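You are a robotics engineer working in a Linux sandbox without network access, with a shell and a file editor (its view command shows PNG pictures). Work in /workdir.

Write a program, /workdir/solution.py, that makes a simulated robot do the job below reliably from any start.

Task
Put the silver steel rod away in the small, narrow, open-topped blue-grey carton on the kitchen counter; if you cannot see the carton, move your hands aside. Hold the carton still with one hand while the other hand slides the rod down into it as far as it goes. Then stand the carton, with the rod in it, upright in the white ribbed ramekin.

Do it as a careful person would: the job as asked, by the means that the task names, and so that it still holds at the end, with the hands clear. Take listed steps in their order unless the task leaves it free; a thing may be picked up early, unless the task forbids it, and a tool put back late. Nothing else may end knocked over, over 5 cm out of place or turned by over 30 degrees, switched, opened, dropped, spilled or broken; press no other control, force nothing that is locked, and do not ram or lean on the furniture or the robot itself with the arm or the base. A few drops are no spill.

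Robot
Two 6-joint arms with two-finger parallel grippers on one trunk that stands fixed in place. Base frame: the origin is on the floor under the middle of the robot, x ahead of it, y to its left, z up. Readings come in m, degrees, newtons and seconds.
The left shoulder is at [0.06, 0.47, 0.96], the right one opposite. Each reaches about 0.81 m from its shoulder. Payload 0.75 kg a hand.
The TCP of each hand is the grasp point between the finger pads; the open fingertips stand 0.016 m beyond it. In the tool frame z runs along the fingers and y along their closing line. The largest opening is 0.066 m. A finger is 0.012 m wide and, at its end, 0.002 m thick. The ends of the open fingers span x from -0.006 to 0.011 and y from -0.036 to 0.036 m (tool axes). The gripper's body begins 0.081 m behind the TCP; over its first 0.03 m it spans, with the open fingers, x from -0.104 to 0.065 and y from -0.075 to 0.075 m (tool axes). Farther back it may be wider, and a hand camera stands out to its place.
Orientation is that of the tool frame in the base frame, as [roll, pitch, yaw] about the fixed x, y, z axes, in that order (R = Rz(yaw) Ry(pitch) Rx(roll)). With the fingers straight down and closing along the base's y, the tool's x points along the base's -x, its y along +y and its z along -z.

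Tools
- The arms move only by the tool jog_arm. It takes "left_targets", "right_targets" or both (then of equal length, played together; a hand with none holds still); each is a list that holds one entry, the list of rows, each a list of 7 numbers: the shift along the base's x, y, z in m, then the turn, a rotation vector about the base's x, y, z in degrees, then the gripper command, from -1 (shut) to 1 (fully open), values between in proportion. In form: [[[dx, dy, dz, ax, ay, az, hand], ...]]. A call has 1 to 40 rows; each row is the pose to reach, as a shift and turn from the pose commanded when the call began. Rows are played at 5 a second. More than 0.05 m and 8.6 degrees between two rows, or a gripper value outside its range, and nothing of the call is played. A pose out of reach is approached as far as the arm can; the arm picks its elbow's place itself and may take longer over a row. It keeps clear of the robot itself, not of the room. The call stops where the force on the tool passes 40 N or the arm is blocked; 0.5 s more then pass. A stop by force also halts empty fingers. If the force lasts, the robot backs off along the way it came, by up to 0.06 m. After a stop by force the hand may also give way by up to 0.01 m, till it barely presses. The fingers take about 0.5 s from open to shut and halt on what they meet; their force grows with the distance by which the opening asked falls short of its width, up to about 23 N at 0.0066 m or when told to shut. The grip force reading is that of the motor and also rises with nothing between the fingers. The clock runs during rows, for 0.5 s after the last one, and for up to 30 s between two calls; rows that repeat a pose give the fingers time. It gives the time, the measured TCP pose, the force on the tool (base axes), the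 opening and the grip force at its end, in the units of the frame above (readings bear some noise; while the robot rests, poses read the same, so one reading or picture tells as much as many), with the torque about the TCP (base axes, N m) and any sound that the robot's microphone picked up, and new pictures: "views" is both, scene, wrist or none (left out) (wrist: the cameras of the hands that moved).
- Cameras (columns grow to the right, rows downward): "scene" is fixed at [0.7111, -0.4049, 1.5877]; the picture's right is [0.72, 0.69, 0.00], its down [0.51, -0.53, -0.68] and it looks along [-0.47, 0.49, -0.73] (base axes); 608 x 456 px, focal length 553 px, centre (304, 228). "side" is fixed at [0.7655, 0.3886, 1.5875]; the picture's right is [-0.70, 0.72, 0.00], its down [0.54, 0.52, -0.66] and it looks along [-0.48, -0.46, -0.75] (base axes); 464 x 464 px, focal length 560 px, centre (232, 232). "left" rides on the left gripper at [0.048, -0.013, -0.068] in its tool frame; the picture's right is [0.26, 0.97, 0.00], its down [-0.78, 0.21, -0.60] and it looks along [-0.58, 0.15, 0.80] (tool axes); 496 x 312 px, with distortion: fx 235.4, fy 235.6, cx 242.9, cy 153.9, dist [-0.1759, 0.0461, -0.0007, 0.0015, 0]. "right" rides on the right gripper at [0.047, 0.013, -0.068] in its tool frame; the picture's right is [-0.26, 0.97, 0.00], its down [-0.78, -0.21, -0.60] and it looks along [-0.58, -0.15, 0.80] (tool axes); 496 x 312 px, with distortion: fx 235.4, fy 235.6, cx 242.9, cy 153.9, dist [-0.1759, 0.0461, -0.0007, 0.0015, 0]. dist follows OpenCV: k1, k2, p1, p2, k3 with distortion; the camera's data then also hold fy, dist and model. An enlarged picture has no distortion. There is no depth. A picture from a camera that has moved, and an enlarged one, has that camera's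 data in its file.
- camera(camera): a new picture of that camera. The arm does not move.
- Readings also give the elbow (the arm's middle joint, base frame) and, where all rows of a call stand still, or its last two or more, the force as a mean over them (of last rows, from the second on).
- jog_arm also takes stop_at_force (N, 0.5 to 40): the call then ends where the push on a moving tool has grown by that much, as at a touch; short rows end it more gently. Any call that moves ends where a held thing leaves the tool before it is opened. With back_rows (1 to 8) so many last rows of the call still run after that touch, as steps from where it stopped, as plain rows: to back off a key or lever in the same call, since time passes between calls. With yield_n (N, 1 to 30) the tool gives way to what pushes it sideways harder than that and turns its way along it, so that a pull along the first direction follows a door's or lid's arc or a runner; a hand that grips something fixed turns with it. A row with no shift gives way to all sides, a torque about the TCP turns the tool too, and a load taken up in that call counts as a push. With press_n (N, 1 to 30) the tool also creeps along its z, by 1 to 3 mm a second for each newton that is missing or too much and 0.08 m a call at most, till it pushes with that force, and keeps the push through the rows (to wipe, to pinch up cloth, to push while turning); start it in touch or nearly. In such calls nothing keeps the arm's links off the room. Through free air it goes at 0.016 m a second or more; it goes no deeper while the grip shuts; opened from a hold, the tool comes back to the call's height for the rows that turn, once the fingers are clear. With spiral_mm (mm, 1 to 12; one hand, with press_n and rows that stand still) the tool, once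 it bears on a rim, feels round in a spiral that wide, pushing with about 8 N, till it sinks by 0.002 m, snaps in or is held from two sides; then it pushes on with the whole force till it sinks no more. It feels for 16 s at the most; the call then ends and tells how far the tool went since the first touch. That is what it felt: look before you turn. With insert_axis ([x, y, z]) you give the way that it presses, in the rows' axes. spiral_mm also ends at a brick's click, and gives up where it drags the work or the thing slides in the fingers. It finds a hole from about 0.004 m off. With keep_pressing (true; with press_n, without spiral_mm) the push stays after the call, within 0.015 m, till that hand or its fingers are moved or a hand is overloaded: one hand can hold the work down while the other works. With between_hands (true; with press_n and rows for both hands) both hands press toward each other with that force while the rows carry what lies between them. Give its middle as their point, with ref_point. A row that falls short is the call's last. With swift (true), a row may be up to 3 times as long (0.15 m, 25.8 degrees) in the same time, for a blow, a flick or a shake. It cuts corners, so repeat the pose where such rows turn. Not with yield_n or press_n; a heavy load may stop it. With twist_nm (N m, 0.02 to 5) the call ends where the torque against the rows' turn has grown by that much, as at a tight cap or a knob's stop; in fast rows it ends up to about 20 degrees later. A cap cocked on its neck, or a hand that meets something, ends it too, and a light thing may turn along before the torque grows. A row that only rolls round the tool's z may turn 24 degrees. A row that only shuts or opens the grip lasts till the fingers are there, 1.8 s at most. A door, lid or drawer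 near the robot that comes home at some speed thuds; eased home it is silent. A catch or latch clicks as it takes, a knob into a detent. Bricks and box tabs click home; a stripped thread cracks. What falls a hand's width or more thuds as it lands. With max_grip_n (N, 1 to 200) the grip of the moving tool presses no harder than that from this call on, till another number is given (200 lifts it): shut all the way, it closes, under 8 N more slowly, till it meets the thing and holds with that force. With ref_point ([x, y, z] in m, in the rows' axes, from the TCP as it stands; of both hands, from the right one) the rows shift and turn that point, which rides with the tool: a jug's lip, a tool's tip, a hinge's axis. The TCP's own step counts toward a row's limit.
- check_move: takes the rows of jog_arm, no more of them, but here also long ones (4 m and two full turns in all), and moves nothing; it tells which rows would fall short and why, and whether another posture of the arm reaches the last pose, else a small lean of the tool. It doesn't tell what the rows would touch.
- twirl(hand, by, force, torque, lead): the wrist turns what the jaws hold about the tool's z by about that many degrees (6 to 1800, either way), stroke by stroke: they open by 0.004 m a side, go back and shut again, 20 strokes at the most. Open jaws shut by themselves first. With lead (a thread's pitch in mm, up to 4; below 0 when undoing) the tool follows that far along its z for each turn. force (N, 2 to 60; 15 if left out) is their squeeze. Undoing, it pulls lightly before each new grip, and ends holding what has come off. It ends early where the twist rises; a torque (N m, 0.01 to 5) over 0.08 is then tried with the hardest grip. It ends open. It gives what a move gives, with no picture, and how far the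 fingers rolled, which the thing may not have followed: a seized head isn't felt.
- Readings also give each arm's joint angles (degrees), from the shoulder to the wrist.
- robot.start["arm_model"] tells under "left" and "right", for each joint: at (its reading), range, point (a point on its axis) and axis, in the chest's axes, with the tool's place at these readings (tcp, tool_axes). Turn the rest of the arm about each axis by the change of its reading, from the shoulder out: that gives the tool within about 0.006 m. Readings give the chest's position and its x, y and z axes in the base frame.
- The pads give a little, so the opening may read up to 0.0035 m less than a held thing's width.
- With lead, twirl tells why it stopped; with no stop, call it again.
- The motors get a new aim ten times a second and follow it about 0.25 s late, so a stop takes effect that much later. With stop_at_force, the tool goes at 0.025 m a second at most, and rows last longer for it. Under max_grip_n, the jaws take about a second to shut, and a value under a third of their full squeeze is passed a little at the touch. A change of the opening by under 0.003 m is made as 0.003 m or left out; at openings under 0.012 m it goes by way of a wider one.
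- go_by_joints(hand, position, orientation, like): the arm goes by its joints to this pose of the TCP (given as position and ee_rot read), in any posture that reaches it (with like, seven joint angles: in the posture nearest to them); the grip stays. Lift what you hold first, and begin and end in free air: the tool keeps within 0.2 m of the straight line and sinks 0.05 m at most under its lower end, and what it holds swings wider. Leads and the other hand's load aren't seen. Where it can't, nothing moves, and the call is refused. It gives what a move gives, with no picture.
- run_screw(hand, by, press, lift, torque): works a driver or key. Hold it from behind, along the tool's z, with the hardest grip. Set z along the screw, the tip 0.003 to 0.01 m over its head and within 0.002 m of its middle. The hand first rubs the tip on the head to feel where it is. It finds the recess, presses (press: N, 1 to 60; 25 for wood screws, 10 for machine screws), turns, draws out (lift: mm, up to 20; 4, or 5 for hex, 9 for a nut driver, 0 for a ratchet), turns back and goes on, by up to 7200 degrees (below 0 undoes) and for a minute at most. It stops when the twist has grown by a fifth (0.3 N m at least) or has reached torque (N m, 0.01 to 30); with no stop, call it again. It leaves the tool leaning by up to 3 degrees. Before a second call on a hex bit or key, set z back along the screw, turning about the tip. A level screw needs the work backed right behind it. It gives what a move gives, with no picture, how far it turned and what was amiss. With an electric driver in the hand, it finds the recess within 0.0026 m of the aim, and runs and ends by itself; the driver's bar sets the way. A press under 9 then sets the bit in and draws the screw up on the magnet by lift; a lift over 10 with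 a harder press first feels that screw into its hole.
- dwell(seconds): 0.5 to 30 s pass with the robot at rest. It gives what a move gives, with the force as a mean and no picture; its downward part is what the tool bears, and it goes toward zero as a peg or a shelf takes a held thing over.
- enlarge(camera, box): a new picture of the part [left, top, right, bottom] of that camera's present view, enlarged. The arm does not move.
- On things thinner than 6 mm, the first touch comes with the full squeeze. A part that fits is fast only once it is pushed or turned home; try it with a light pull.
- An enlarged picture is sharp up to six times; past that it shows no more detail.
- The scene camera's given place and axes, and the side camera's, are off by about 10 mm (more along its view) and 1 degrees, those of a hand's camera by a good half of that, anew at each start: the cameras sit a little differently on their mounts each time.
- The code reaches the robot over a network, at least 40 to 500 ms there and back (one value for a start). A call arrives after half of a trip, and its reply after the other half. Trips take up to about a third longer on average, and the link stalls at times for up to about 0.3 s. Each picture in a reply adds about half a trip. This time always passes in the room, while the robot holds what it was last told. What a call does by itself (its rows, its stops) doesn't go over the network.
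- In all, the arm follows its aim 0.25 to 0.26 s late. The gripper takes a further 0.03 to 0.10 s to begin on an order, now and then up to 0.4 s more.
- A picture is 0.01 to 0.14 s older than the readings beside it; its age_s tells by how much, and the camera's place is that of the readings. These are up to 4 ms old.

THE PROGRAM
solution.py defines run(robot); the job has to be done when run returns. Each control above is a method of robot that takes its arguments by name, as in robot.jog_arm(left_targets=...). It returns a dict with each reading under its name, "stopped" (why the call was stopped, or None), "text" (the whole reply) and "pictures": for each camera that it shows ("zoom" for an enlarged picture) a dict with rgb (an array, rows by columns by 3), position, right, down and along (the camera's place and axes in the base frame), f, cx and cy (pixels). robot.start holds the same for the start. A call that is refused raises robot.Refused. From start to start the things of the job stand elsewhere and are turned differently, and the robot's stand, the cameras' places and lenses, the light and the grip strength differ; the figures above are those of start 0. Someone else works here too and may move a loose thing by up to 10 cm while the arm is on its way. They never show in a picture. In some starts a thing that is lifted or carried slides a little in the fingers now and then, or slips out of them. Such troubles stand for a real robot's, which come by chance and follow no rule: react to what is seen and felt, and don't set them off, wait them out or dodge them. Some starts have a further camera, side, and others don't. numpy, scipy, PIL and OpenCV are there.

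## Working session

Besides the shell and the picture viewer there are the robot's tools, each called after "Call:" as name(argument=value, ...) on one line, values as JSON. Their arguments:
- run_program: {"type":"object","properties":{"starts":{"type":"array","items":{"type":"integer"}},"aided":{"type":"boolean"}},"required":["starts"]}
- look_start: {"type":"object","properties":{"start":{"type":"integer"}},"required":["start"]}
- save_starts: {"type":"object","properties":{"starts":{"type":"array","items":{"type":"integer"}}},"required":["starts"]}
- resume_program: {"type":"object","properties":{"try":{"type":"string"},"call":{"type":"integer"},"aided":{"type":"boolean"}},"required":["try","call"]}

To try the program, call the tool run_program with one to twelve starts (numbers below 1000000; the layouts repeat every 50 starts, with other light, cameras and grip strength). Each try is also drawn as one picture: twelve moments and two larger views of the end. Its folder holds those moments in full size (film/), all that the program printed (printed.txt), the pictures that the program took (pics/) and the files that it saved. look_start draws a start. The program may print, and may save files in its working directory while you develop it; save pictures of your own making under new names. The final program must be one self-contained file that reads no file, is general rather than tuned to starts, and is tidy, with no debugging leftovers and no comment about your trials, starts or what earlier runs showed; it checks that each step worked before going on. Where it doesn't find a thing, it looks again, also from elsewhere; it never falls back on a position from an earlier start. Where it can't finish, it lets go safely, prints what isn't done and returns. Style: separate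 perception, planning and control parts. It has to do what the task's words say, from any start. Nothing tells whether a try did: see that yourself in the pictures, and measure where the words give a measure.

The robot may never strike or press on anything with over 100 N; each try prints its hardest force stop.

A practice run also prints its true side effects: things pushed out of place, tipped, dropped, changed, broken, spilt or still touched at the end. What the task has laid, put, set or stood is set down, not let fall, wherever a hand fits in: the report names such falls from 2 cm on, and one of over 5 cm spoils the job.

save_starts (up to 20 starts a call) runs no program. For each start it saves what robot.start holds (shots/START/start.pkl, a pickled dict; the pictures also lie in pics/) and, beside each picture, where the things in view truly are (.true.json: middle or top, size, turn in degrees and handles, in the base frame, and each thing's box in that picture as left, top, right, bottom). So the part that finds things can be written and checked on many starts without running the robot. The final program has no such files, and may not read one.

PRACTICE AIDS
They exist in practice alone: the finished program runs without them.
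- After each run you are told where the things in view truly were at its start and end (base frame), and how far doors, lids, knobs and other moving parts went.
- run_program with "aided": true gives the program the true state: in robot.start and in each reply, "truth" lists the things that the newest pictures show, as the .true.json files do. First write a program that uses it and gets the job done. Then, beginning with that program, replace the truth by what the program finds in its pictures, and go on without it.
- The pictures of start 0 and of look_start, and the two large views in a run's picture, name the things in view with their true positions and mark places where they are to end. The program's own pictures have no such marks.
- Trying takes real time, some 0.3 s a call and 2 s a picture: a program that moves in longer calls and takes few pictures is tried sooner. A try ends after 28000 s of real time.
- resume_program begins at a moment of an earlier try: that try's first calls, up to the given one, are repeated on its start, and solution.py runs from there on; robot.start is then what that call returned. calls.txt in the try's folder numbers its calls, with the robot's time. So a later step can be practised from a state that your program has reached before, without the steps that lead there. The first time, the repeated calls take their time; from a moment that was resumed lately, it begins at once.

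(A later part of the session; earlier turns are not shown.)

```bash
cd /workdir; cat > tab.py <<'E'
import pickle,json,glob,os,sys
for s in sorted(int(x) for x in os.listdir('shots')):
    d=pickle.load(open(f'shots/{s}/start.pkl','rb'))
    th={}
    for f in glob.glob(f'shots/{s}/pics/*.true.json'):
        for t in json.load(open(f))['things']:
            th.setdefault(t['name'],t)
    print(s,list(d['pictures']),d['left_position'],d['right_position'],d['chest position'], d['chest axes'][0], d['pictures']['scene']['position'])
    for n,t in th.items():
        print('    ',n,{k:v for k,v in t.items() if k not in('name','box')})
E
python3 tab.py
```

```text
0 ['scene', 'right', 'left', 'side'] [0.3021, 0.1846, 1.1117] [0.2765, -0.0898, 1.1105] [0.0001, 0.0001, 0.9601] [1.0, -0.0002, 0.0] [ 0.7111 -0.4049  1.5877]
     eyelet setter {'centre': [0.44, 0.25, 0.895], 'size': [0.011, 0.011, 0.12], 'yaw': -90.0, 'tilt': 90, 'foot_top_z': [0.89, 0.901]}
     open eyelet setter carton {'centre': [0.49, 0.061, 0.925], 'size': [0.032, 0.022, 0.07], 'yaw': -141.0, 'tilt': 0, 'foot_top_z': [0.89, 0.96]}
     eyelet setters carton {'top': [0.49, 0.061, 0.894], 'size': [0.026, 0.016], 'yaw': -141.0}
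     ramekin {'centre': [0.422, -0.155, 0.913], 'size': [0.09, 0.088, 0.046], 'yaw': 138.0, 'tilt': 0, 'foot_top_z': [0.89, 0.936]}
1 ['scene', 'right', 'left', 'side'] [0.314, 0.1652, 1.1112] [0.2818, -0.0695, 1.11] [-0.0001, 0.0003, 0.9602] [1.0, 0.0, 0.0] [0.7968 0.5033 1.5561]
     eyelet setter {'centre': [0.44, 0.2, 0.895], 'size': [0.011, 0.011, 0.12], 'yaw': -90.0, 'tilt': 90, 'foot_top_z': [0.89, 0.901]}
     open eyelet setter carton {'centre': [0.602, 0.039, 0.925], 'size': [0.032, 0.022, 0.07], 'yaw': 93.0, 'tilt': 0, 'foot_top_z': [0.89, 0.96]}
     eyelet setters carton {'top': [0.602, 0.039, 0.894], 'size': [0.026, 0.016], 'yaw': 93.0}
     ramekin {'centre': [0.626, -0.144, 0.913], 'size': [0.09, 0.088, 0.046], 'yaw': -113.0, 'tilt': 0, 'foot_top_z': [0.89, 0.936]}
2 ['scene', 'right', 'left', 'side'] [0.3051, 0.1808, 1.1115] [0.2778, -0.0835, 1.1108] [0.0001, 0.0, 0.9601] [1.0, -0.0002, 0.0] [0.694  0.4009 1.6194]
     eyelet setter {'centre': [0.34, 0.2, 0.895], 'size': [0.011, 0.011, 0.12], 'yaw': -90.0, 'tilt': 90, 'foot_top_z': [0.89, 0.901]}
     open eyelet setter carton {'centre': [0.574, 0.147, 0.925], 'size': [0.032, 0.022, 0.07], 'yaw': 125.0, 'tilt': 0, 'foot_top_z': [0.89, 0.96]}
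     eyelet setters carton {'top': [0.574, 0.147, 0.894], 'size': [0.026, 0.016], 'yaw': 125.0}
     ramekin {'centre': [0.402, -0.231, 0.913], 'size': [0.09, 0.088, 0.046], 'yaw': 13.0, 'tilt': 0, 'foot_top_z': [0.89, 0.936]}
3 ['scene', 'right', 'left', 'side'] [0.386, 0.3348, 1.1118] [0.2851, -0.0552, 1.1104] [-0.0002, -0.0, 0.9599] [1.0, 0.0, 0.0] [ 0.5295 -0.4156  1.7361]
     eyelet setter {'centre': [0.39, 0.2, 0.895], 'size': [0.011, 0.011, 0.12], 'yaw': -90.0, 'tilt': 90, 'foot_top_z': [0.89, 0.901]}
     open eyelet setter carton {'centre': [0.508, 0.239, 0.925], 'size': [0.032, 0.022, 0.07], 'yaw': -48.0, 'tilt': 0, 'foot_top_z': [0.89, 0.96]}
     eyelet setters carton {'top': [0.508, 0.239, 0.894], 'size': [0.026, 0.016], 'yaw': -48.0}
     ramekin {'centre': [0.525, -0.182, 0.913], 'size': [0.09, 0.088, 0.046], 'yaw': 42.0, 'tilt': 0, 'foot_top_z': [0.89, 0.936]}
4 ['scene', 'right', 'left', 'side'] [0.3008, 0.1877, 1.1118] [0.2813, -0.0716, 1.1102] [0.0, 0.0001, 0.96] [1.0, 0.0, 0.0] [ 0.7747 -0.3168  1.6817]
     eyelet setter {'centre': [0.39, 0.25, 0.895], 'size': [0.011, 0.011, 0.12], 'yaw': -90.0, 'tilt': 90, 'foot_top_z': [0.89, 0.901]}
     open eyelet setter carton {'centre': [0.455, 0.079, 0.925], 'size': [0.032, 0.022, 0.07], 'yaw': 51.0, 'tilt': 0, 'foot_top_z': [0.89, 0.96]}
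     eyelet setters carton {'top': [0.455, 0.079, 0.894], 'size': [0.026, 0.016], 'yaw': 51.0}
     ramekin {'centre': [0.504, -0.238, 0.913], 'size': [0.09, 0.088, 0.046], 'yaw': 94.0, 'tilt': 0, 'foot_top_z': [0.89, 0.936]}
5 ['scene', 'right', 'left', 'side'] [0.3292, 0.2591, 1.1121] [0.3007, -0.4699, 1.1581] [-0.0001, -0.0, 0.9601] [1.0, 0.0, 0.0] [ 0.467  -0.7308  1.6573]
     eyelet setter {'centre': [0.39, 0.25, 0.895], 'size': [0.011, 0.011, 0.12], 'yaw': -90.0, 'tilt': 90, 'foot_top_z': [0.89, 0.901]}
     open eyelet setter carton {'centre': [0.49, 0.258, 0.925], 'size': [0.032, 0.022, 0.07], 'yaw': -25.0, 'tilt': 0, 'foot_top_z': [0.89, 0.96]}
     eyelet setters carton {'top': [0.49, 0.258, 0.894], 'size': [0.026, 0.016], 'yaw': -25.0}
     ramekin {'centre': [0.452, -0.161, 0.913], 'size': [0.09, 0.088, 0.046], 'yaw': -126.0, 'tilt': 0, 'foot_top_z': [0.89, 0.936]}
     tea towel {'centre': [0.568, -0.7, 0.893], 'corners': [[0.685, -0.862, 0.891], [0.686, -0.534, 0.891], [0.458, -0.536, 0.892], [0.454, -0.867, 0.891]], 'top_z': 0.906, 'own_corners': [[0.454, -0.867, 0.891], [0.459, -0.865, 0.893], [0.458, -0.858, 0.894], [0.458, -0.854, 0.896]], 'lies_open': 0.27}
6 ['scene', 'right', 'left', 'side'] [0.2865, 0.2089, 1.1119] [0.2847, -0.0574, 1.1104] [0.0001, -0.0, 0.9601] [1.0, 0.0, 0.0] [0.5153 0.5282 1.6181]
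     eyelet setter {'centre': [0.39, 0.25, 0.895], 'size': [0.011, 0.011, 0.12], 'yaw': -90.0, 'tilt': 90, 'foot_top_z': [0.89, 0.901]}
     open eyelet setter carton {'centre': [0.624, 0.135, 0.925], 'size': [0.032, 0.022, 0.07], 'yaw': 93.0, 'tilt': 0, 'foot_top_z': [0.89, 0.96]}
     eyelet setters carton {'top': [0.624, 0.135, 0.894], 'size': [0.026, 0.016], 'yaw': 93.0}
     ramekin {'centre': [0.495, -0.17, 0.913], 'size': [0.09, 0.088, 0.046], 'yaw': -144.0, 'tilt': 0, 'foot_top_z': [0.89, 0.936]}
7 ['scene', 'right', 'left', 'side'] [0.3032, 0.1841, 1.1119] [0.2834, -0.0622, 1.1106] [-0.0001, -0.0001, 0.9599] [1.0, 0.0, 0.0] [ 0.6383 -0.4998  1.5625]
     eyelet setter {'centre': [0.39, 0.25, 0.895], 'size': [0.011, 0.011, 0.12], 'yaw': -90.0, 'tilt': 90, 'foot_top_z': [0.89, 0.901]}
     open eyelet setter carton {'centre': [0.575, 0.121, 0.925], 'size': [0.032, 0.022, 0.07], 'yaw': -73.0, 'tilt': 0, 'foot_top_z': [0.89, 0.96]}
     eyelet setters carton {'top': [0.575, 0.121, 0.894], 'size': [0.026, 0.016], 'yaw': -73.0}
     ramekin {'centre': [0.562, -0.094, 0.913], 'size': [0.09, 0.088, 0.046], 'yaw': -58.0, 'tilt': 0, 'foot_top_z': [0.89, 0.936]}
8 ['scene', 'right', 'left', 'side'] [0.2839, 0.2124, 1.1332] [0.3002, -0.4699, 1.1586] [0.0001, 0.0001, 0.96] [1.0, 0.0, 0.0] [ 0.6235 -0.7917  1.5152]
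     eyelet setter {'centre': [0.34, 0.2, 0.895], 'size': [0.011, 0.011, 0.12], 'yaw': -90.0, 'tilt': 90, 'foot_top_z': [0.89, 0.901]}
     open eyelet setter carton {'centre': [0.496, 0.213, 0.925], 'size': [0.032, 0.022, 0.07], 'yaw': 136.0, 'tilt': 0, 'foot_top_z': [0.89, 0.96]}
     eyelet setters carton {'top': [0.496, 0.213, 0.894], 'size': [0.026, 0.016], 'yaw': 136.0}
     ramekin {'centre': [0.34, -0.21, 0.913], 'size': [0.09, 0.088, 0.046], 'yaw': 2.0, 'tilt': 0, 'foot_top_z': [0.89, 0.936]}
     glue bottle {'centre': [0.65, -0.4, 0.977], 'size': [0.066, 0.042, 0.175], 'yaw': -90.0, 'tilt': 0, 'foot_top_z': [0.89, 1.065]}
     tea towel {'centre': [0.518, -0.75, 0.893], 'corners': [[0.635, -0.912, 0.891], [0.636, -0.584, 0.891], [0.408, -0.586, 0.892], [0.404, -0.917, 0.891]], 'top_z': 0.906, 'own_corners': [[0.404, -0.917, 0.891], [0.409, -0.915, 0.893], [0.408, -0.908, 0.894], [0.408, -0.904, 0.896]], 'lies_open': 0.27}
9 ['scene', 'right', 'left', 'side'] [0.2874, 0.2077, 1.1331] [0.2847, -0.0555, 1.1096] [0.0001, 0.0, 0.9601] [1.0, -0.0002, 0.0] [ 0.7582 -0.3746  1.5289]
     eyelet setter {'centre': [0.39, 0.25, 0.895], 'size': [0.011, 0.011, 0.12], 'yaw': -90.0, 'tilt': 90, 'foot_top_z': [0.89, 0.901]}
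     open eyelet setter carton {'centre': [0.557, 0.118, 0.925], 'size': [0.032, 0.022, 0.07], 'yaw': -46.0, 'tilt': 0, 'foot_top_z': [0.89, 0.96]}
     eyelet setters carton {'top': [0.557, 0.118, 0.894], 'size': [0.026, 0.016], 'yaw': -46.0}
     ramekin {'centre': [0.536, -0.056, 0.913], 'size': [0.09, 0.088, 0.046], 'yaw': -84.0, 'tilt': 0, 'foot_top_z': [0.89, 0.936]}
10 ['scene', 'right', 'left', 'side'] [0.2676, 0.1135, 1.1107] [0.268, -0.1107, 1.1112] [0.0001, -0.0, 0.9601] [1.0, -0.0002, 0.0] [0.75   0.2956 1.6302]
     eyelet setter {'centre': [0.39, 0.15, 0.895], 'size': [0.011, 0.011, 0.12], 'yaw': -90.0, 'tilt': 90, 'foot_top_z': [0.89, 0.901]}
     open eyelet setter carton {'centre': [0.602, 0.044, 0.925], 'size': [0.032, 0.022, 0.07], 'yaw': 22.0, 'tilt': 0, 'foot_top_z': [0.89, 0.96]}
     eyelet setters carton {'top': [0.602, 0.044, 0.894], 'size': [0.026, 0.016], 'yaw': 22.0}
     ramekin {'centre': [0.363, -0.177, 0.913], 'size': [0.09, 0.088, 0.046], 'yaw': 90.0, 'tilt': 0, 'foot_top_z': [0.89, 0.936]}
11 ['scene', 'right', 'left', 'side'] [0.3083, 0.1749, 1.1118] [0.275, -0.092, 1.1109] [-0.0002, 0.0001, 0.9601] [1.0, -0.0002, 0.0] [0.4618 0.578  1.6656]
     eyelet setter {'centre': [0.34, 0.25, 0.895], 'size': [0.011, 0.011, 0.12], 'yaw': -90.0, 'tilt': 90, 'foot_top_z': [0.89, 0.901]}
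     open eyelet setter carton {'centre': [0.332, 0.063, 0.925], 'size': [0.032, 0.022, 0.07], 'yaw': -102.0, 'tilt': 0, 'foot_top_z': [0.89, 0.96]}
     eyelet setters carton {'top': [0.332, 0.063, 0.894], 'size': [0.026, 0.016], 'yaw': -102.0}
     ramekin {'centre': [0.563, -0.141, 0.913], 'size': [0.09, 0.088, 0.046], 'yaw': -34.0, 'tilt': 0, 'foot_top_z': [0.89, 0.936]}
12 ['scene', 'right', 'left', 'side'] [0.2697, 0.1085, 1.1117] [0.262, -0.1257, 1.1112] [-0.0001, -0.0, 0.96] [1.0, -0.0002, 0.0] [0.8473 0.3058 1.6442]
     eyelet setter {'centre': [0.44, 0.2, 0.895], 'size': [0.011, 0.011, 0.12], 'yaw': -90.0, 'tilt': 90, 'foot_top_z': [0.89, 0.901]}
     open eyelet setter carton {'centre': [0.654, 0.046, 0.925], 'size': [0.032, 0.022, 0.07], 'yaw': 147.0, 'tilt': 0, 'foot_top_z': [0.89, 0.96]}
     eyelet setters carton {'top': [0.654, 0.046, 0.894], 'size': [0.026, 0.016], 'yaw': 147.0}
     ramekin {'centre': [0.565, -0.272, 0.913], 'size': [0.09, 0.088, 0.046], 'yaw': 69.0, 'tilt': 0, 'foot_top_z': [0.89, 0.936]}
13 ['scene', 'right', 'left', 'side'] [0.2769, 0.0865, 1.1106] [0.2699, -0.1069, 1.1113] [-0.0, -0.0001, 0.9601] [1.0, -0.0002, 0.0] [0.7448 0.3264 1.6895]
     eyelet setter {'centre': [0.39, 0.2, 0.895], 'size': [0.011, 0.011, 0.12], 'yaw': -90.0, 'tilt': 90, 'foot_top_z': [0.89, 0.901]}
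     open eyelet setter carton {'centre': [0.589, -0.016, 0.925], 'size': [0.032, 0.022, 0.07], 'yaw': -26.0, 'tilt': 0, 'foot_top_z': [0.89, 0.96]}
     eyelet setters carton {'top': [0.589, -0.016, 0.894], 'size': [0.026, 0.016], 'yaw': -26.0}
     ramekin {'centre': [0.571, -0.18, 0.913], 'size': [0.09, 0.088, 0.046], 'yaw': 72.0, 'tilt': 0, 'foot_top_z': [0.89, 0.936]}
14 ['scene', 'right', 'left', 'side'] [0.2586, 0.1322, 1.1116] [0.2783, -0.0822, 1.1112] [0.0, 0.0, 0.9602] [1.0, 0.0, 0.0] [0.7378 0.4483 1.663 ]
     eyelet setter {'centre': [0.44, 0.25, 0.895], 'size': [0.011, 0.011, 0.12], 'yaw': -90.0, 'tilt': 90, 'foot_top_z': [0.89, 0.901]}
     open eyelet setter carton {'centre': [0.682, 0.15, 0.925], 'size': [0.032, 0.022, 0.07], 'yaw': 126.0, 'tilt': 0, 'foot_top_z': [0.89, 0.96]}
     eyelet setters carton {'top': [0.682, 0.15, 0.894], 'size': [0.026, 0.016], 'yaw': 126.0}
     ramekin {'centre': [0.463, -0.193, 0.913], 'size': [0.09, 0.088, 0.046], 'yaw': 175.0, 'tilt': 0, 'foot_top_z': [0.89, 0.936]}
15 ['scene', 'right', 'left', 'side'] [0.2801, 0.0762, 1.1103] [0.2625, -0.1234, 1.1467] [-0.0, 0.0001, 0.9601] [1.0, -0.0002, 0.0] [ 0.6486 -0.6281  1.5234]
     eyelet setter {'centre': [0.34, 0.2, 0.895], 'size': [0.011, 0.011, 0.12], 'yaw': -90.0, 'tilt': 90, 'foot_top_z': [0.89, 0.901]}
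     open eyelet setter carton {'centre': [0.41, -0.013, 0.925], 'size': [0.032, 0.022, 0.07], 'yaw': -140.0, 'tilt': 0, 'foot_top_z': [0.89, 0.96]}
     eyelet setters carton {'top': [0.41, -0.013, 0.894], 'size': [0.026, 0.016], 'yaw': -140.0}
     ramekin {'centre': [0.477, -0.251, 0.913], 'size': [0.09, 0.088, 0.046], 'yaw': -63.0, 'tilt': 0, 'foot_top_z': [0.89, 0.936]}
16 ['scene', 'right', 'left', 'side'] [0.3794, 0.374, 1.1119] [0.2876, -0.0406, 1.1098] [0.0001, 0.0, 0.9597] [1.0, 0.0, 0.0] [0.6112 0.5538 1.6575]
     eyelet setter {'centre': [0.39, 0.2, 0.895], 'size': [0.011, 0.011, 0.12], 'yaw': -90.0, 'tilt': 90, 'foot_top_z': [0.89, 0.901]}
     open eyelet setter carton {'centre': [0.494, 0.232, 0.925], 'size': [0.032, 0.022, 0.07], 'yaw': -104.0, 'tilt': 0, 'foot_top_z': [0.89, 0.96]}
     eyelet setters carton {'top': [0.494, 0.232, 0.894], 'size': [0.026, 0.016], 'yaw': -104.0}
     ramekin {'centre': [0.337, -0.149, 0.913], 'size': [0.09, 0.088, 0.046], 'yaw': -92.0, 'tilt': 0, 'foot_top_z': [0.89, 0.936]}
17 ['scene', 'right', 'left', 'side'] [0.3075, 0.1762, 1.1109] [0.2765, -0.0871, 1.1107] [0.0001, 0.0001, 0.9598] [1.0, -0.0002, 0.0] [ 0.5237 -0.9012  1.8331]
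     eyelet setter {'centre': [0.34, 0.2, 0.895], 'size': [0.011, 0.011, 0.12], 'yaw': -90.0, 'tilt': 90, 'foot_top_z': [0.89, 0.901]}
     open eyelet setter carton {'centre': [0.389, 0.104, 0.925], 'size': [0.032, 0.022, 0.07], 'yaw': 69.0, 'tilt': 0, 'foot_top_z': [0.89, 0.96]}
     eyelet setters carton {'top': [0.389, 0.104, 0.894], 'size': [0.026, 0.016], 'yaw': 69.0}
     ramekin {'centre': [0.426, -0.281, 0.913], 'size': [0.09, 0.088, 0.046], 'yaw': 131.0, 'tilt': 0, 'foot_top_z': [0.89, 0.936]}
18 ['scene', 'right', 'left', 'side'] [0.2916, 0.2019, 1.1116] [0.2878, -0.0399, 1.1105] [-0.0, 0.0, 0.9601] [1.0, 0.0, 0.0] [0.651  0.5164 1.5205]
     eyelet setter {'centre': [0.34, 0.25, 0.895], 'size': [0.011, 0.011, 0.12], 'yaw': -90.0, 'tilt': 90, 'foot_top_z': [0.89, 0.901]}
     open eyelet setter carton {'centre': [0.475, 0.087, 0.925], 'size': [0.032, 0.022, 0.07], 'yaw': 79.0, 'tilt': 0, 'foot_top_z': [0.89, 0.96]}
     eyelet setters carton {'top': [0.475, 0.087, 0.894], 'size': [0.026, 0.016], 'yaw': 79.0}
     ramekin {'centre': [0.328, -0.01, 0.913], 'size': [0.09, 0.088, 0.046], 'yaw': -58.0, 'tilt': 0, 'foot_top_z': [0.89, 0.936]}
19 ['scene', 'right', 'left', 'side'] [0.3014, 0.1877, 1.1119] [0.2793, -0.0781, 1.1109] [0.0, -0.0001, 0.9599] [1.0, -0.0002, 0.0] [ 0.2902 -0.6195  1.6298]
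     eyelet setter {'centre': [0.39, 0.2, 0.895], 'size': [0.011, 0.011, 0.12], 'yaw': -90.0, 'tilt': 90, 'foot_top_z': [0.89, 0.901]}
     open eyelet setter carton {'centre': [0.407, 0.074, 0.925], 'size': [0.032, 0.022, 0.07], 'yaw': 21.0, 'tilt': 0, 'foot_top_z': [0.89, 0.96]}
     eyelet setters carton {'top': [0.407, 0.074, 0.894], 'size': [0.026, 0.016], 'yaw': 21.0}
     ramekin {'centre': [0.584, -0.224, 0.913], 'size': [0.09, 0.088, 0.046], 'yaw': 31.0, 'tilt': 0, 'foot_top_z': [0.89, 0.936]}
20 ['scene', 'right', 'left', 'side'] [0.2629, 0.1235, 1.1417] [0.2676, -0.1114, 1.111] [0.0001, 0.0, 0.96] [1.0, 0.0, 0.0] [0.7486 0.2455 1.6708]
     eyelet setter {'centre': [0.39, 0.2, 0.895], 'size': [0.011, 0.011, 0.12], 'yaw': -90.0, 'tilt': 90, 'foot_top_z': [0.89, 0.901]}
     open eyelet setter carton {'centre': [0.469, -0.035, 0.925], 'size': [0.032, 0.022, 0.07], 'yaw': 27.0, 'tilt': 0, 'foot_top_z': [0.89, 0.96]}
     eyelet setters carton {'top': [0.469, -0.035, 0.894], 'size': [0.026, 0.016], 'yaw': 27.0}
     ramekin {'centre': [0.512, -0.124, 0.913], 'size': [0.09, 0.088, 0.046], 'yaw': 77.0, 'tilt': 0, 'foot_top_z': [0.89, 0.936]}
21 ['scene', 'right', 'left', 'side'] [0.2871, 0.2078, 1.1124] [0.2841, -0.0579, 1.1103] [0.0001, 0.0001, 0.96] [1.0, 0.0, 0.0] [0.7918 0.4692 1.5109]
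     eyelet setter {'centre': [0.39, 0.2, 0.895], 'size': [0.011, 0.011, 0.12], 'yaw': -90.0, 'tilt': 90, 'foot_top_z': [0.89, 0.901]}
     open eyelet setter carton {'centre': [0.413, 0.145, 0.925], 'size': [0.032, 0.022, 0.07], 'yaw': -147.0, 'tilt': 0, 'foot_top_z': [0.89, 0.96]}
     eyelet setters carton {'top': [0.413, 0.145, 0.894], 'size': [0.026, 0.016], 'yaw': -147.0}
     ramekin {'centre': [0.527, -0.262, 0.913], 'size': [0.09, 0.088, 0.046], 'yaw': -11.0, 'tilt': 0, 'foot_top_z': [0.89, 0.936]}
22 ['scene', 'right', 'left', 'side'] [0.2906, 0.2029, 1.1117] [0.2845, -0.0564, 1.1099] [-0.0, 0.0, 0.96] [1.0, 0.0, 0.0] [ 0.7146 -0.3637  1.567 ]
     eyelet setter {'centre': [0.34, 0.25, 0.895], 'size': [0.011, 0.011, 0.12], 'yaw': -90.0, 'tilt': 90, 'foot_top_z': [0.89, 0.901]}
     open eyelet setter carton {'centre': [0.493, 0.166, 0.925], 'size': [0.032, 0.022, 0.07], 'yaw': -175.0, 'tilt': 0, 'foot_top_z': [0.89, 0.96]}
     eyelet setters carton {'top': [0.493, 0.166, 0.894], 'size': [0.026, 0.016], 'yaw': -175.0}
     ramekin {'centre': [0.414, -0.148, 0.913], 'size': [0.09, 0.088, 0.046], 'yaw': -72.0, 'tilt': 0, 'foot_top_z': [0.89, 0.936]}
23 ['scene', 'right', 'left', 'side'] [0.2727, 0.0997, 1.1108] [0.276, -0.0893, 1.1102] [0.0001, -0.0001, 0.9601] [1.0, 0.0, 0.0] [ 0.434  -0.5902  1.5385]
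     eyelet setter {'centre': [0.39, 0.15, 0.895], 'size': [0.011, 0.011, 0.12], 'yaw': -90.0, 'tilt': 90, 'foot_top_z': [0.89, 0.901]}
     open eyelet setter carton {'centre': [0.532, 0.009, 0.925], 'size': [0.032, 0.022, 0.07], 'yaw': 11.0, 'tilt': 0, 'foot_top_z': [0.89, 0.96]}
     eyelet setters carton {'top': [0.532, 0.009, 0.894], 'size': [0.026, 0.016], 'yaw': 11.0}
     ramekin {'centre': [0.494, -0.162, 0.913], 'size': [0.09, 0.088, 0.046], 'yaw': -5.0, 'tilt': 0, 'foot_top_z': [0.89, 0.936]}
24 ['scene', 'right', 'left', 'side'] [0.2637, 0.1223, 1.111] [0.2707, -0.104, 1.1111] [0.0001, -0.0002, 0.96] [1.0, -0.0002, 0.0] [0.7616 0.4127 1.4929]
     eyelet setter {'centre': [0.39, 0.2, 0.895], 'size': [0.011, 0.011, 0.12], 'yaw': -90.0, 'tilt': 90, 'foot_top_z': [0.89, 0.901]}
     open eyelet setter carton {'centre': [0.516, 0.032, 0.925], 'size': [0.032, 0.022, 0.07], 'yaw': -102.0, 'tilt': 0, 'foot_top_z': [0.89, 0.96]}
     eyelet setters carton {'top': [0.516, 0.032, 0.894], 'size': [0.026, 0.016], 'yaw': -102.0}
     ramekin {'centre': [0.389, -0.232, 0.913], 'size': [0.09, 0.088, 0.046], 'yaw': 56.0, 'tilt': 0, 'foot_top_z': [0.89, 0.936]}
25 ['scene', 'right', 'left', 'side'] [0.3028, 0.1845, 1.1113] [0.2803, -0.0763, 1.11] [0.0001, -0.0003, 0.9601] [1.0, -0.0002, 0.0] [ 0.6916 -0.383   1.6688]
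     eyelet setter {'centre': [0.34, 0.15, 0.895], 'size': [0.011, 0.011, 0.12], 'yaw': -90.0, 'tilt': 90, 'foot_top_z': [0.89, 0.901]}
     open eyelet setter carton {'centre': [0.461, 0.164, 0.925], 'size': [0.032, 0.022, 0.07], 'yaw': 176.0, 'tilt': 0, 'foot_top_z': [0.89, 0.96]}
     eyelet setters carton {'top': [0.461, 0.164, 0.894], 'size': [0.026, 0.016], 'yaw': 176.0}
     ramekin {'centre': [0.533, -0.148, 0.913], 'size': [0.09, 0.088, 0.046], 'yaw': 124.0, 'tilt': 0, 'foot_top_z': [0.89, 0.936]}
26 ['scene', 'right', 'left', 'side'] [0.2704, 0.1071, 1.1107] [0.2694, -0.1061, 1.1106] [0.0001, -0.0002, 0.96] [1.0, 0.0, 0.0] [0.6833 0.3013 1.5915]
     eyelet setter {'centre': [0.34, 0.2, 0.895], 'size': [0.011, 0.011, 0.12], 'yaw': -90.0, 'tilt': 90, 'foot_top_z': [0.89, 0.901]}
     open eyelet setter carton {'centre': [0.461, 0.026, 0.925], 'size': [0.032, 0.022, 0.07], 'yaw': -1.0, 'tilt': 0, 'foot_top_z': [0.89, 0.96]}
     eyelet setters carton {'top': [0.461, 0.026, 0.894], 'size': [0.026, 0.016], 'yaw': -1.0}
     ramekin {'centre': [0.306, -0.157, 0.913], 'size': [0.09, 0.088, 0.046], 'yaw': 163.0, 'tilt': 0, 'foot_top_z': [0.89, 0.936]}
27 ['scene', 'right', 'left', 'side'] [0.3027, 0.1846, 1.1122] [0.2856, -0.0538, 1.1098] [-0.0001, -0.0001, 0.9601] [1.0, 0.0, 0.0] [ 0.3745 -0.6732  1.5725]
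     eyelet setter {'centre': [0.34, 0.2, 0.895], 'size': [0.011, 0.011, 0.12], 'yaw': -90.0, 'tilt': 90, 'foot_top_z': [0.89, 0.901]}
     open eyelet setter carton {'centre': [0.356, 0.15, 0.925], 'size': [0.032, 0.022, 0.07], 'yaw': 18.0, 'tilt': 0, 'foot_top_z': [0.89, 0.96]}
     eyelet setters carton {'top': [0.356, 0.15, 0.894], 'size': [0.026, 0.016], 'yaw': 18.0}
     ramekin {'centre': [0.55, -0.232, 0.913], 'size': [0.09, 0.088, 0.046], 'yaw': -175.0, 'tilt': 0, 'foot_top_z': [0.89, 0.936]}
28 ['scene', 'right', 'left', 'side'] [0.2603, 0.1286, 1.112] [0.258, -0.1323, 1.1117] [-0.0002, 0.0, 0.9601] [1.0, -0.0002, 0.0] [ 0.639  -0.3577  1.6969]
     eyelet setter {'centre': [0.39, 0.15, 0.895], 'size': [0.011, 0.011, 0.12], 'yaw': -90.0, 'tilt': 90, 'foot_top_z': [0.89, 0.901]}
     open eyelet setter carton {'centre': [0.375, 0.045, 0.925], 'size': [0.032, 0.022, 0.07], 'yaw': 151.0, 'tilt': 0, 'foot_top_z': [0.89, 0.96]}
     eyelet setters carton {'top': [0.375, 0.045, 0.894], 'size': [0.026, 0.016], 'yaw': 151.0}
     ramekin {'centre': [0.344, -0.26, 0.913], 'size': [0.09, 0.088, 0.046], 'yaw': 54.0, 'tilt': 0, 'foot_top_z': [0.89, 0.936]}
29 ['scene', 'right', 'left', 'side'] [0.2602, 0.1294, 1.1113] [0.2593, -0.1299, 1.1117] [-0.0002, -0.0001, 0.96] [1.0, -0.0002, 0.0] [ 0.6237 -0.9673  1.7361]
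     eyelet setter {'centre': [0.39, 0.15, 0.895], 'size': [0.011, 0.011, 0.12], 'yaw': -90.0, 'tilt': 90, 'foot_top_z': [0.89, 0.901]}
     open eyelet setter carton {'centre': [0.627, 0.066, 0.925], 'size': [0.032, 0.022, 0.07], 'yaw': -169.0, 'tilt': 0, 'foot_top_z': [0.89, 0.96]}
     eyelet setters carton {'top': [0.627, 0.066, 0.894], 'size': [0.026, 0.016], 'yaw': -169.0}
     ramekin {'centre': [0.367, -0.261, 0.913], 'size': [0.09, 0.088, 0.046], 'yaw': -64.0, 'tilt': 0, 'foot_top_z': [0.89, 0.936]}
30 ['scene', 'right', 'left', 'side'] [0.3041, 0.1827, 1.1115] [0.2763, -0.0881, 1.1103] [0.0001, -0.0001, 0.96] [1.0, -0.0002, 0.0] [ 0.3245 -0.663   1.4535]
     eyelet setter {'centre': [0.34, 0.15, 0.895], 'size': [0.011, 0.011, 0.12], 'yaw': -90.0, 'tilt': 90, 'foot_top_z': [0.89, 0.901]}
     open eyelet setter carton {'centre': [0.444, 0.066, 0.925], 'size': [0.032, 0.022, 0.07], 'yaw': 156.0, 'tilt': 0, 'foot_top_z': [0.89, 0.96]}
     eyelet setters carton {'top': [0.444, 0.066, 0.894], 'size': [0.026, 0.016], 'yaw': 156.0}
     ramekin {'centre': [0.479, -0.142, 0.913], 'size': [0.09, 0.088, 0.046], 'yaw': 20.0, 'tilt': 0, 'foot_top_z': [0.89, 0.936]}
31 ['scene', 'right', 'left', 'side'] [0.273, 0.0981, 1.1114] [0.2623, -0.1246, 1.1117] [0.0001, 0.0, 0.96] [1.0, -0.0002, 0.0] [ 0.5318 -0.4838  1.693 ]
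     eyelet setter {'centre': [0.34, 0.15, 0.895], 'size': [0.011, 0.011, 0.12], 'yaw': -90.0, 'tilt': 90, 'foot_top_z': [0.89, 0.901]}
     open eyelet setter carton {'centre': [0.317, 0.011, 0.925], 'size': [0.032, 0.022, 0.07], 'yaw': -55.0, 'tilt': 0, 'foot_top_z': [0.89, 0.96]}
     eyelet setters carton {'top': [0.317, 0.011, 0.894], 'size': [0.026, 0.016], 'yaw': -55.0}
     ramekin {'centre': [0.552, -0.146, 0.913], 'size': [0.09, 0.088, 0.046], 'yaw': -137.0, 'tilt': 0, 'foot_top_z': [0.89, 0.936]}
32 ['scene', 'right', 'left', 'side'] [0.2818, 0.215, 1.1555] [0.2809, -0.0718, 1.1108] [-0.0, 0.0, 0.96] [1.0, 0.0, 0.0] [ 0.76   -0.4992  1.448 ]
     eyelet setter {'centre': [0.44, 0.25, 0.895], 'size': [0.011, 0.011, 0.12], 'yaw': -90.0, 'tilt': 90, 'foot_top_z': [0.89, 0.901]}
     open eyelet setter carton {'centre': [0.641, 0.15, 0.925], 'size': [0.032, 0.022, 0.07], 'yaw': 65.0, 'tilt': 0, 'foot_top_z': [0.89, 0.96]}
     eyelet setters carton {'top': [0.641, 0.15, 0.894], 'size': [0.026, 0.016], 'yaw': 65.0}
     ramekin {'centre': [0.431, -0.07, 0.913], 'size': [0.09, 0.088, 0.046], 'yaw': -155.0, 'tilt': 0, 'foot_top_z': [0.89, 0.936]}
33 ['scene', 'right', 'left', 'side'] [0.3117, 0.28, 1.1119] [0.3001, -0.47, 1.1581] [0.0, -0.0001, 0.96] [1.0, 0.0, 0.0] [0.6204 0.3985 1.7041]
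     eyelet setter {'centre': [0.44, 0.25, 0.895], 'size': [0.011, 0.011, 0.12], 'yaw': -90.0, 'tilt': 90, 'foot_top_z': [0.89, 0.901]}
     open eyelet setter carton {'centre': [0.536, 0.22, 0.925], 'size': [0.032, 0.022, 0.07], 'yaw': 169.0, 'tilt': 0, 'foot_top_z': [0.89, 0.96]}
     eyelet setters carton {'top': [0.536, 0.22, 0.894], 'size': [0.026, 0.016], 'yaw': 169.0}
     ramekin {'centre': [0.487, -0.203, 0.913], 'size': [0.09, 0.088, 0.046], 'yaw': -138.0, 'tilt': 0, 'foot_top_z': [0.89, 0.936]}
34 ['scene', 'right', 'left', 'side'] [0.3112, 0.1696, 1.1109] [0.2787, -0.0818, 1.1107] [-0.0001, 0.0001, 0.9598] [1.0, -0.0002, 0.0] [ 0.5842 -0.6079  1.4636]
     eyelet setter {'centre': [0.39, 0.2, 0.895], 'size': [0.011, 0.011, 0.12], 'yaw': -90.0, 'tilt': 90, 'foot_top_z': [0.89, 0.901]}
     open eyelet setter carton {'centre': [0.606, 0.061, 0.925], 'size': [0.032, 0.022, 0.07], 'yaw': -24.0, 'tilt': 0, 'foot_top_z': [0.89, 0.96]}
     eyelet setters carton {'top': [0.606, 0.061, 0.894], 'size': [0.026, 0.016], 'yaw': -24.0}
     ramekin {'centre': [0.522, -0.146, 0.913], 'size': [0.09, 0.088, 0.046], 'yaw': 67.0, 'tilt': 0, 'foot_top_z': [0.89, 0.936]}
35 ['scene', 'right', 'left', 'side'] [0.265, 0.1188, 1.1112] [0.2795, -0.0785, 1.11] [-0.0, -0.0, 0.96] [1.0, -0.0002, 0.0] [ 0.3361 -0.8605  1.9098]
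     eyelet setter {'centre': [0.39, 0.15, 0.895], 'size': [0.011, 0.011, 0.12], 'yaw': -90.0, 'tilt': 90, 'foot_top_z': [0.89, 0.901]}
     open eyelet setter carton {'centre': [0.582, 0.108, 0.925], 'size': [0.032, 0.022, 0.07], 'yaw': -18.0, 'tilt': 0, 'foot_top_z': [0.89, 0.96]}
     eyelet setters carton {'top': [0.582, 0.108, 0.894], 'size': [0.026, 0.016], 'yaw': -18.0}
     ramekin {'centre': [0.37, -0.273, 0.913], 'size': [0.09, 0.088, 0.046], 'yaw': -48.0, 'tilt': 0, 'foot_top_z': [0.89, 0.936]}
36 ['scene', 'right', 'left', 'side'] [0.2634, 0.122, 1.1121] [0.2785, -0.0819, 1.1108] [0.0001, 0.0002, 0.9597] [1.0, -0.0002, 0.0] [ 0.7481 -0.4607  1.6115]
     eyelet setter {'centre': [0.44, 0.2, 0.895], 'size': [0.011, 0.011, 0.12], 'yaw': -90.0, 'tilt': 90, 'foot_top_z': [0.89, 0.901]}
     open eyelet setter carton {'centre': [0.481, 0.053, 0.925], 'size': [0.032, 0.022, 0.07], 'yaw': -94.0, 'tilt': 0, 'foot_top_z': [0.89, 0.96]}
     eyelet setters carton {'top': [0.481, 0.053, 0.894], 'size': [0.026, 0.016], 'yaw': -94.0}
     ramekin {'centre': [0.513, -0.226, 0.913], 'size': [0.09, 0.088, 0.046], 'yaw': 23.0, 'tilt': 0, 'foot_top_z': [0.89, 0.936]}
37 ['scene', 'right', 'left', 'side'] [0.2334, 0.6742, 1.1027] [0.2809, -0.0717, 1.1111] [-0.0002, 0.0002, 0.9599] [1.0, 0.0, 0.0] [ 0.1215 -0.3032  1.7817]
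     eyelet setter {'centre': [0.44, 0.25, 0.895], 'size': [0.011, 0.011, 0.12], 'yaw': -90.0, 'tilt': 90, 'foot_top_z': [0.89, 0.901]}
     open eyelet setter carton {'centre': [0.582, 0.077, 0.925], 'size': [0.032, 0.022, 0.07], 'yaw': 172.0, 'tilt': 0, 'foot_top_z': [0.89, 0.96]}
     eyelet setters carton {'top': [0.582, 0.077, 0.894], 'size': [0.026, 0.016], 'yaw': 172.0}
     ramekin {'centre': [0.546, -0.156, 0.913], 'size': [0.09, 0.088, 0.046], 'yaw': -1.0, 'tilt': 0, 'foot_top_z': [0.89, 0.936]}
38 ['scene', 'right', 'left', 'side'] [0.2693, 0.1095, 1.1106] [0.279, -0.0785, 1.1111] [-0.0, 0.0, 0.9601] [1.0, -0.0002, 0.0] [0.6412 0.4452 1.7027]
     eyelet setter {'centre': [0.44, 0.2, 0.895], 'size': [0.011, 0.011, 0.12], 'yaw': -90.0, 'tilt': 90, 'foot_top_z': [0.89, 0.901]}
     open eyelet setter carton {'centre': [0.463, 0.066, 0.925], 'size': [0.032, 0.022, 0.07], 'yaw': 11.0, 'tilt': 0, 'foot_top_z': [0.89, 0.96]}
     eyelet setters carton {'top': [0.463, 0.066, 0.894], 'size': [0.026, 0.016], 'yaw': 11.0}
     ramekin {'centre': [0.651, -0.194, 0.913], 'size': [0.09, 0.088, 0.046], 'yaw': 152.0, 'tilt': 0, 'foot_top_z': [0.89, 0.936]}
39 ['scene', 'right', 'left', 'side'] [0.2623, 0.1256, 1.1115] [0.2788, -0.0802, 1.1106] [0.0, 0.0, 0.9599] [1.0, -0.0002, 0.0] [ 0.5338 -0.5625  1.5746]
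     eyelet setter {'centre': [0.39, 0.2, 0.895], 'size': [0.011, 0.011, 0.12], 'yaw': -90.0, 'tilt': 90, 'foot_top_z': [0.89, 0.901]}
     open eyelet setter carton {'centre': [0.616, 0.056, 0.925], 'size': [0.032, 0.022, 0.07], 'yaw': -53.0, 'tilt': 0, 'foot_top_z': [0.89, 0.96]}
     eyelet setters carton {'top': [0.616, 0.056, 0.894], 'size': [0.026, 0.016], 'yaw': -53.0}
     ramekin {'centre': [0.527, -0.167, 0.913], 'size': [0.09, 0.088, 0.046], 'yaw': -151.0, 'tilt': 0, 'foot_top_z': [0.89, 0.936]}
```

```bash
cd /workdir; mkdir -p view; cat > sheet.py <<'E'
import pickle,sys,cv2,numpy as np
def sheet(ims,cols,w=None,labels=None):
    H=max(i.shape[0] for i in ims);W=max(i.shape[1] for i in ims)
    rows=(len(ims)+cols-1)//cols
    o=np.zeros((H*rows,W*cols,3),np.uint8)
    for k,i in enumerate(ims):
        i=np.ascontiguousarray(i).copy()
        if labels: cv2.putText(i,str(labels[k]),(5,20),0,0.7,(255,0,0),2)
        o[k//cols*H:k//cols*H+i.shape[0],k%cols*W:k%cols*W+i.shape[1]]=i
    return o
if __name__=='__main__':
    cam=sys.argv[1];a,b=int(sys.argv[2]),int(sys.argv[3])
    ims=[pickle.load(open(f'shots/{s}/start.pkl','rb'))['pictures'][cam]['rgb'] for s in range(a,b)]
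    cv2.imwrite(f'view/sheet_{cam}_{a}.png',sheet(ims,3,labels=list(range(a,b)))[:,:,::-1])
E
python3 sheet.py scene 0 9; python3 sheet.py scene 9 18;python3 sheet.py scene 18 27; python3 sheet.py scene 27 36; python3 sheet.py side 0 9; python3 sheet.py left 0 12; python3 sheet.py right 0 12
```

```text
(no output)
```

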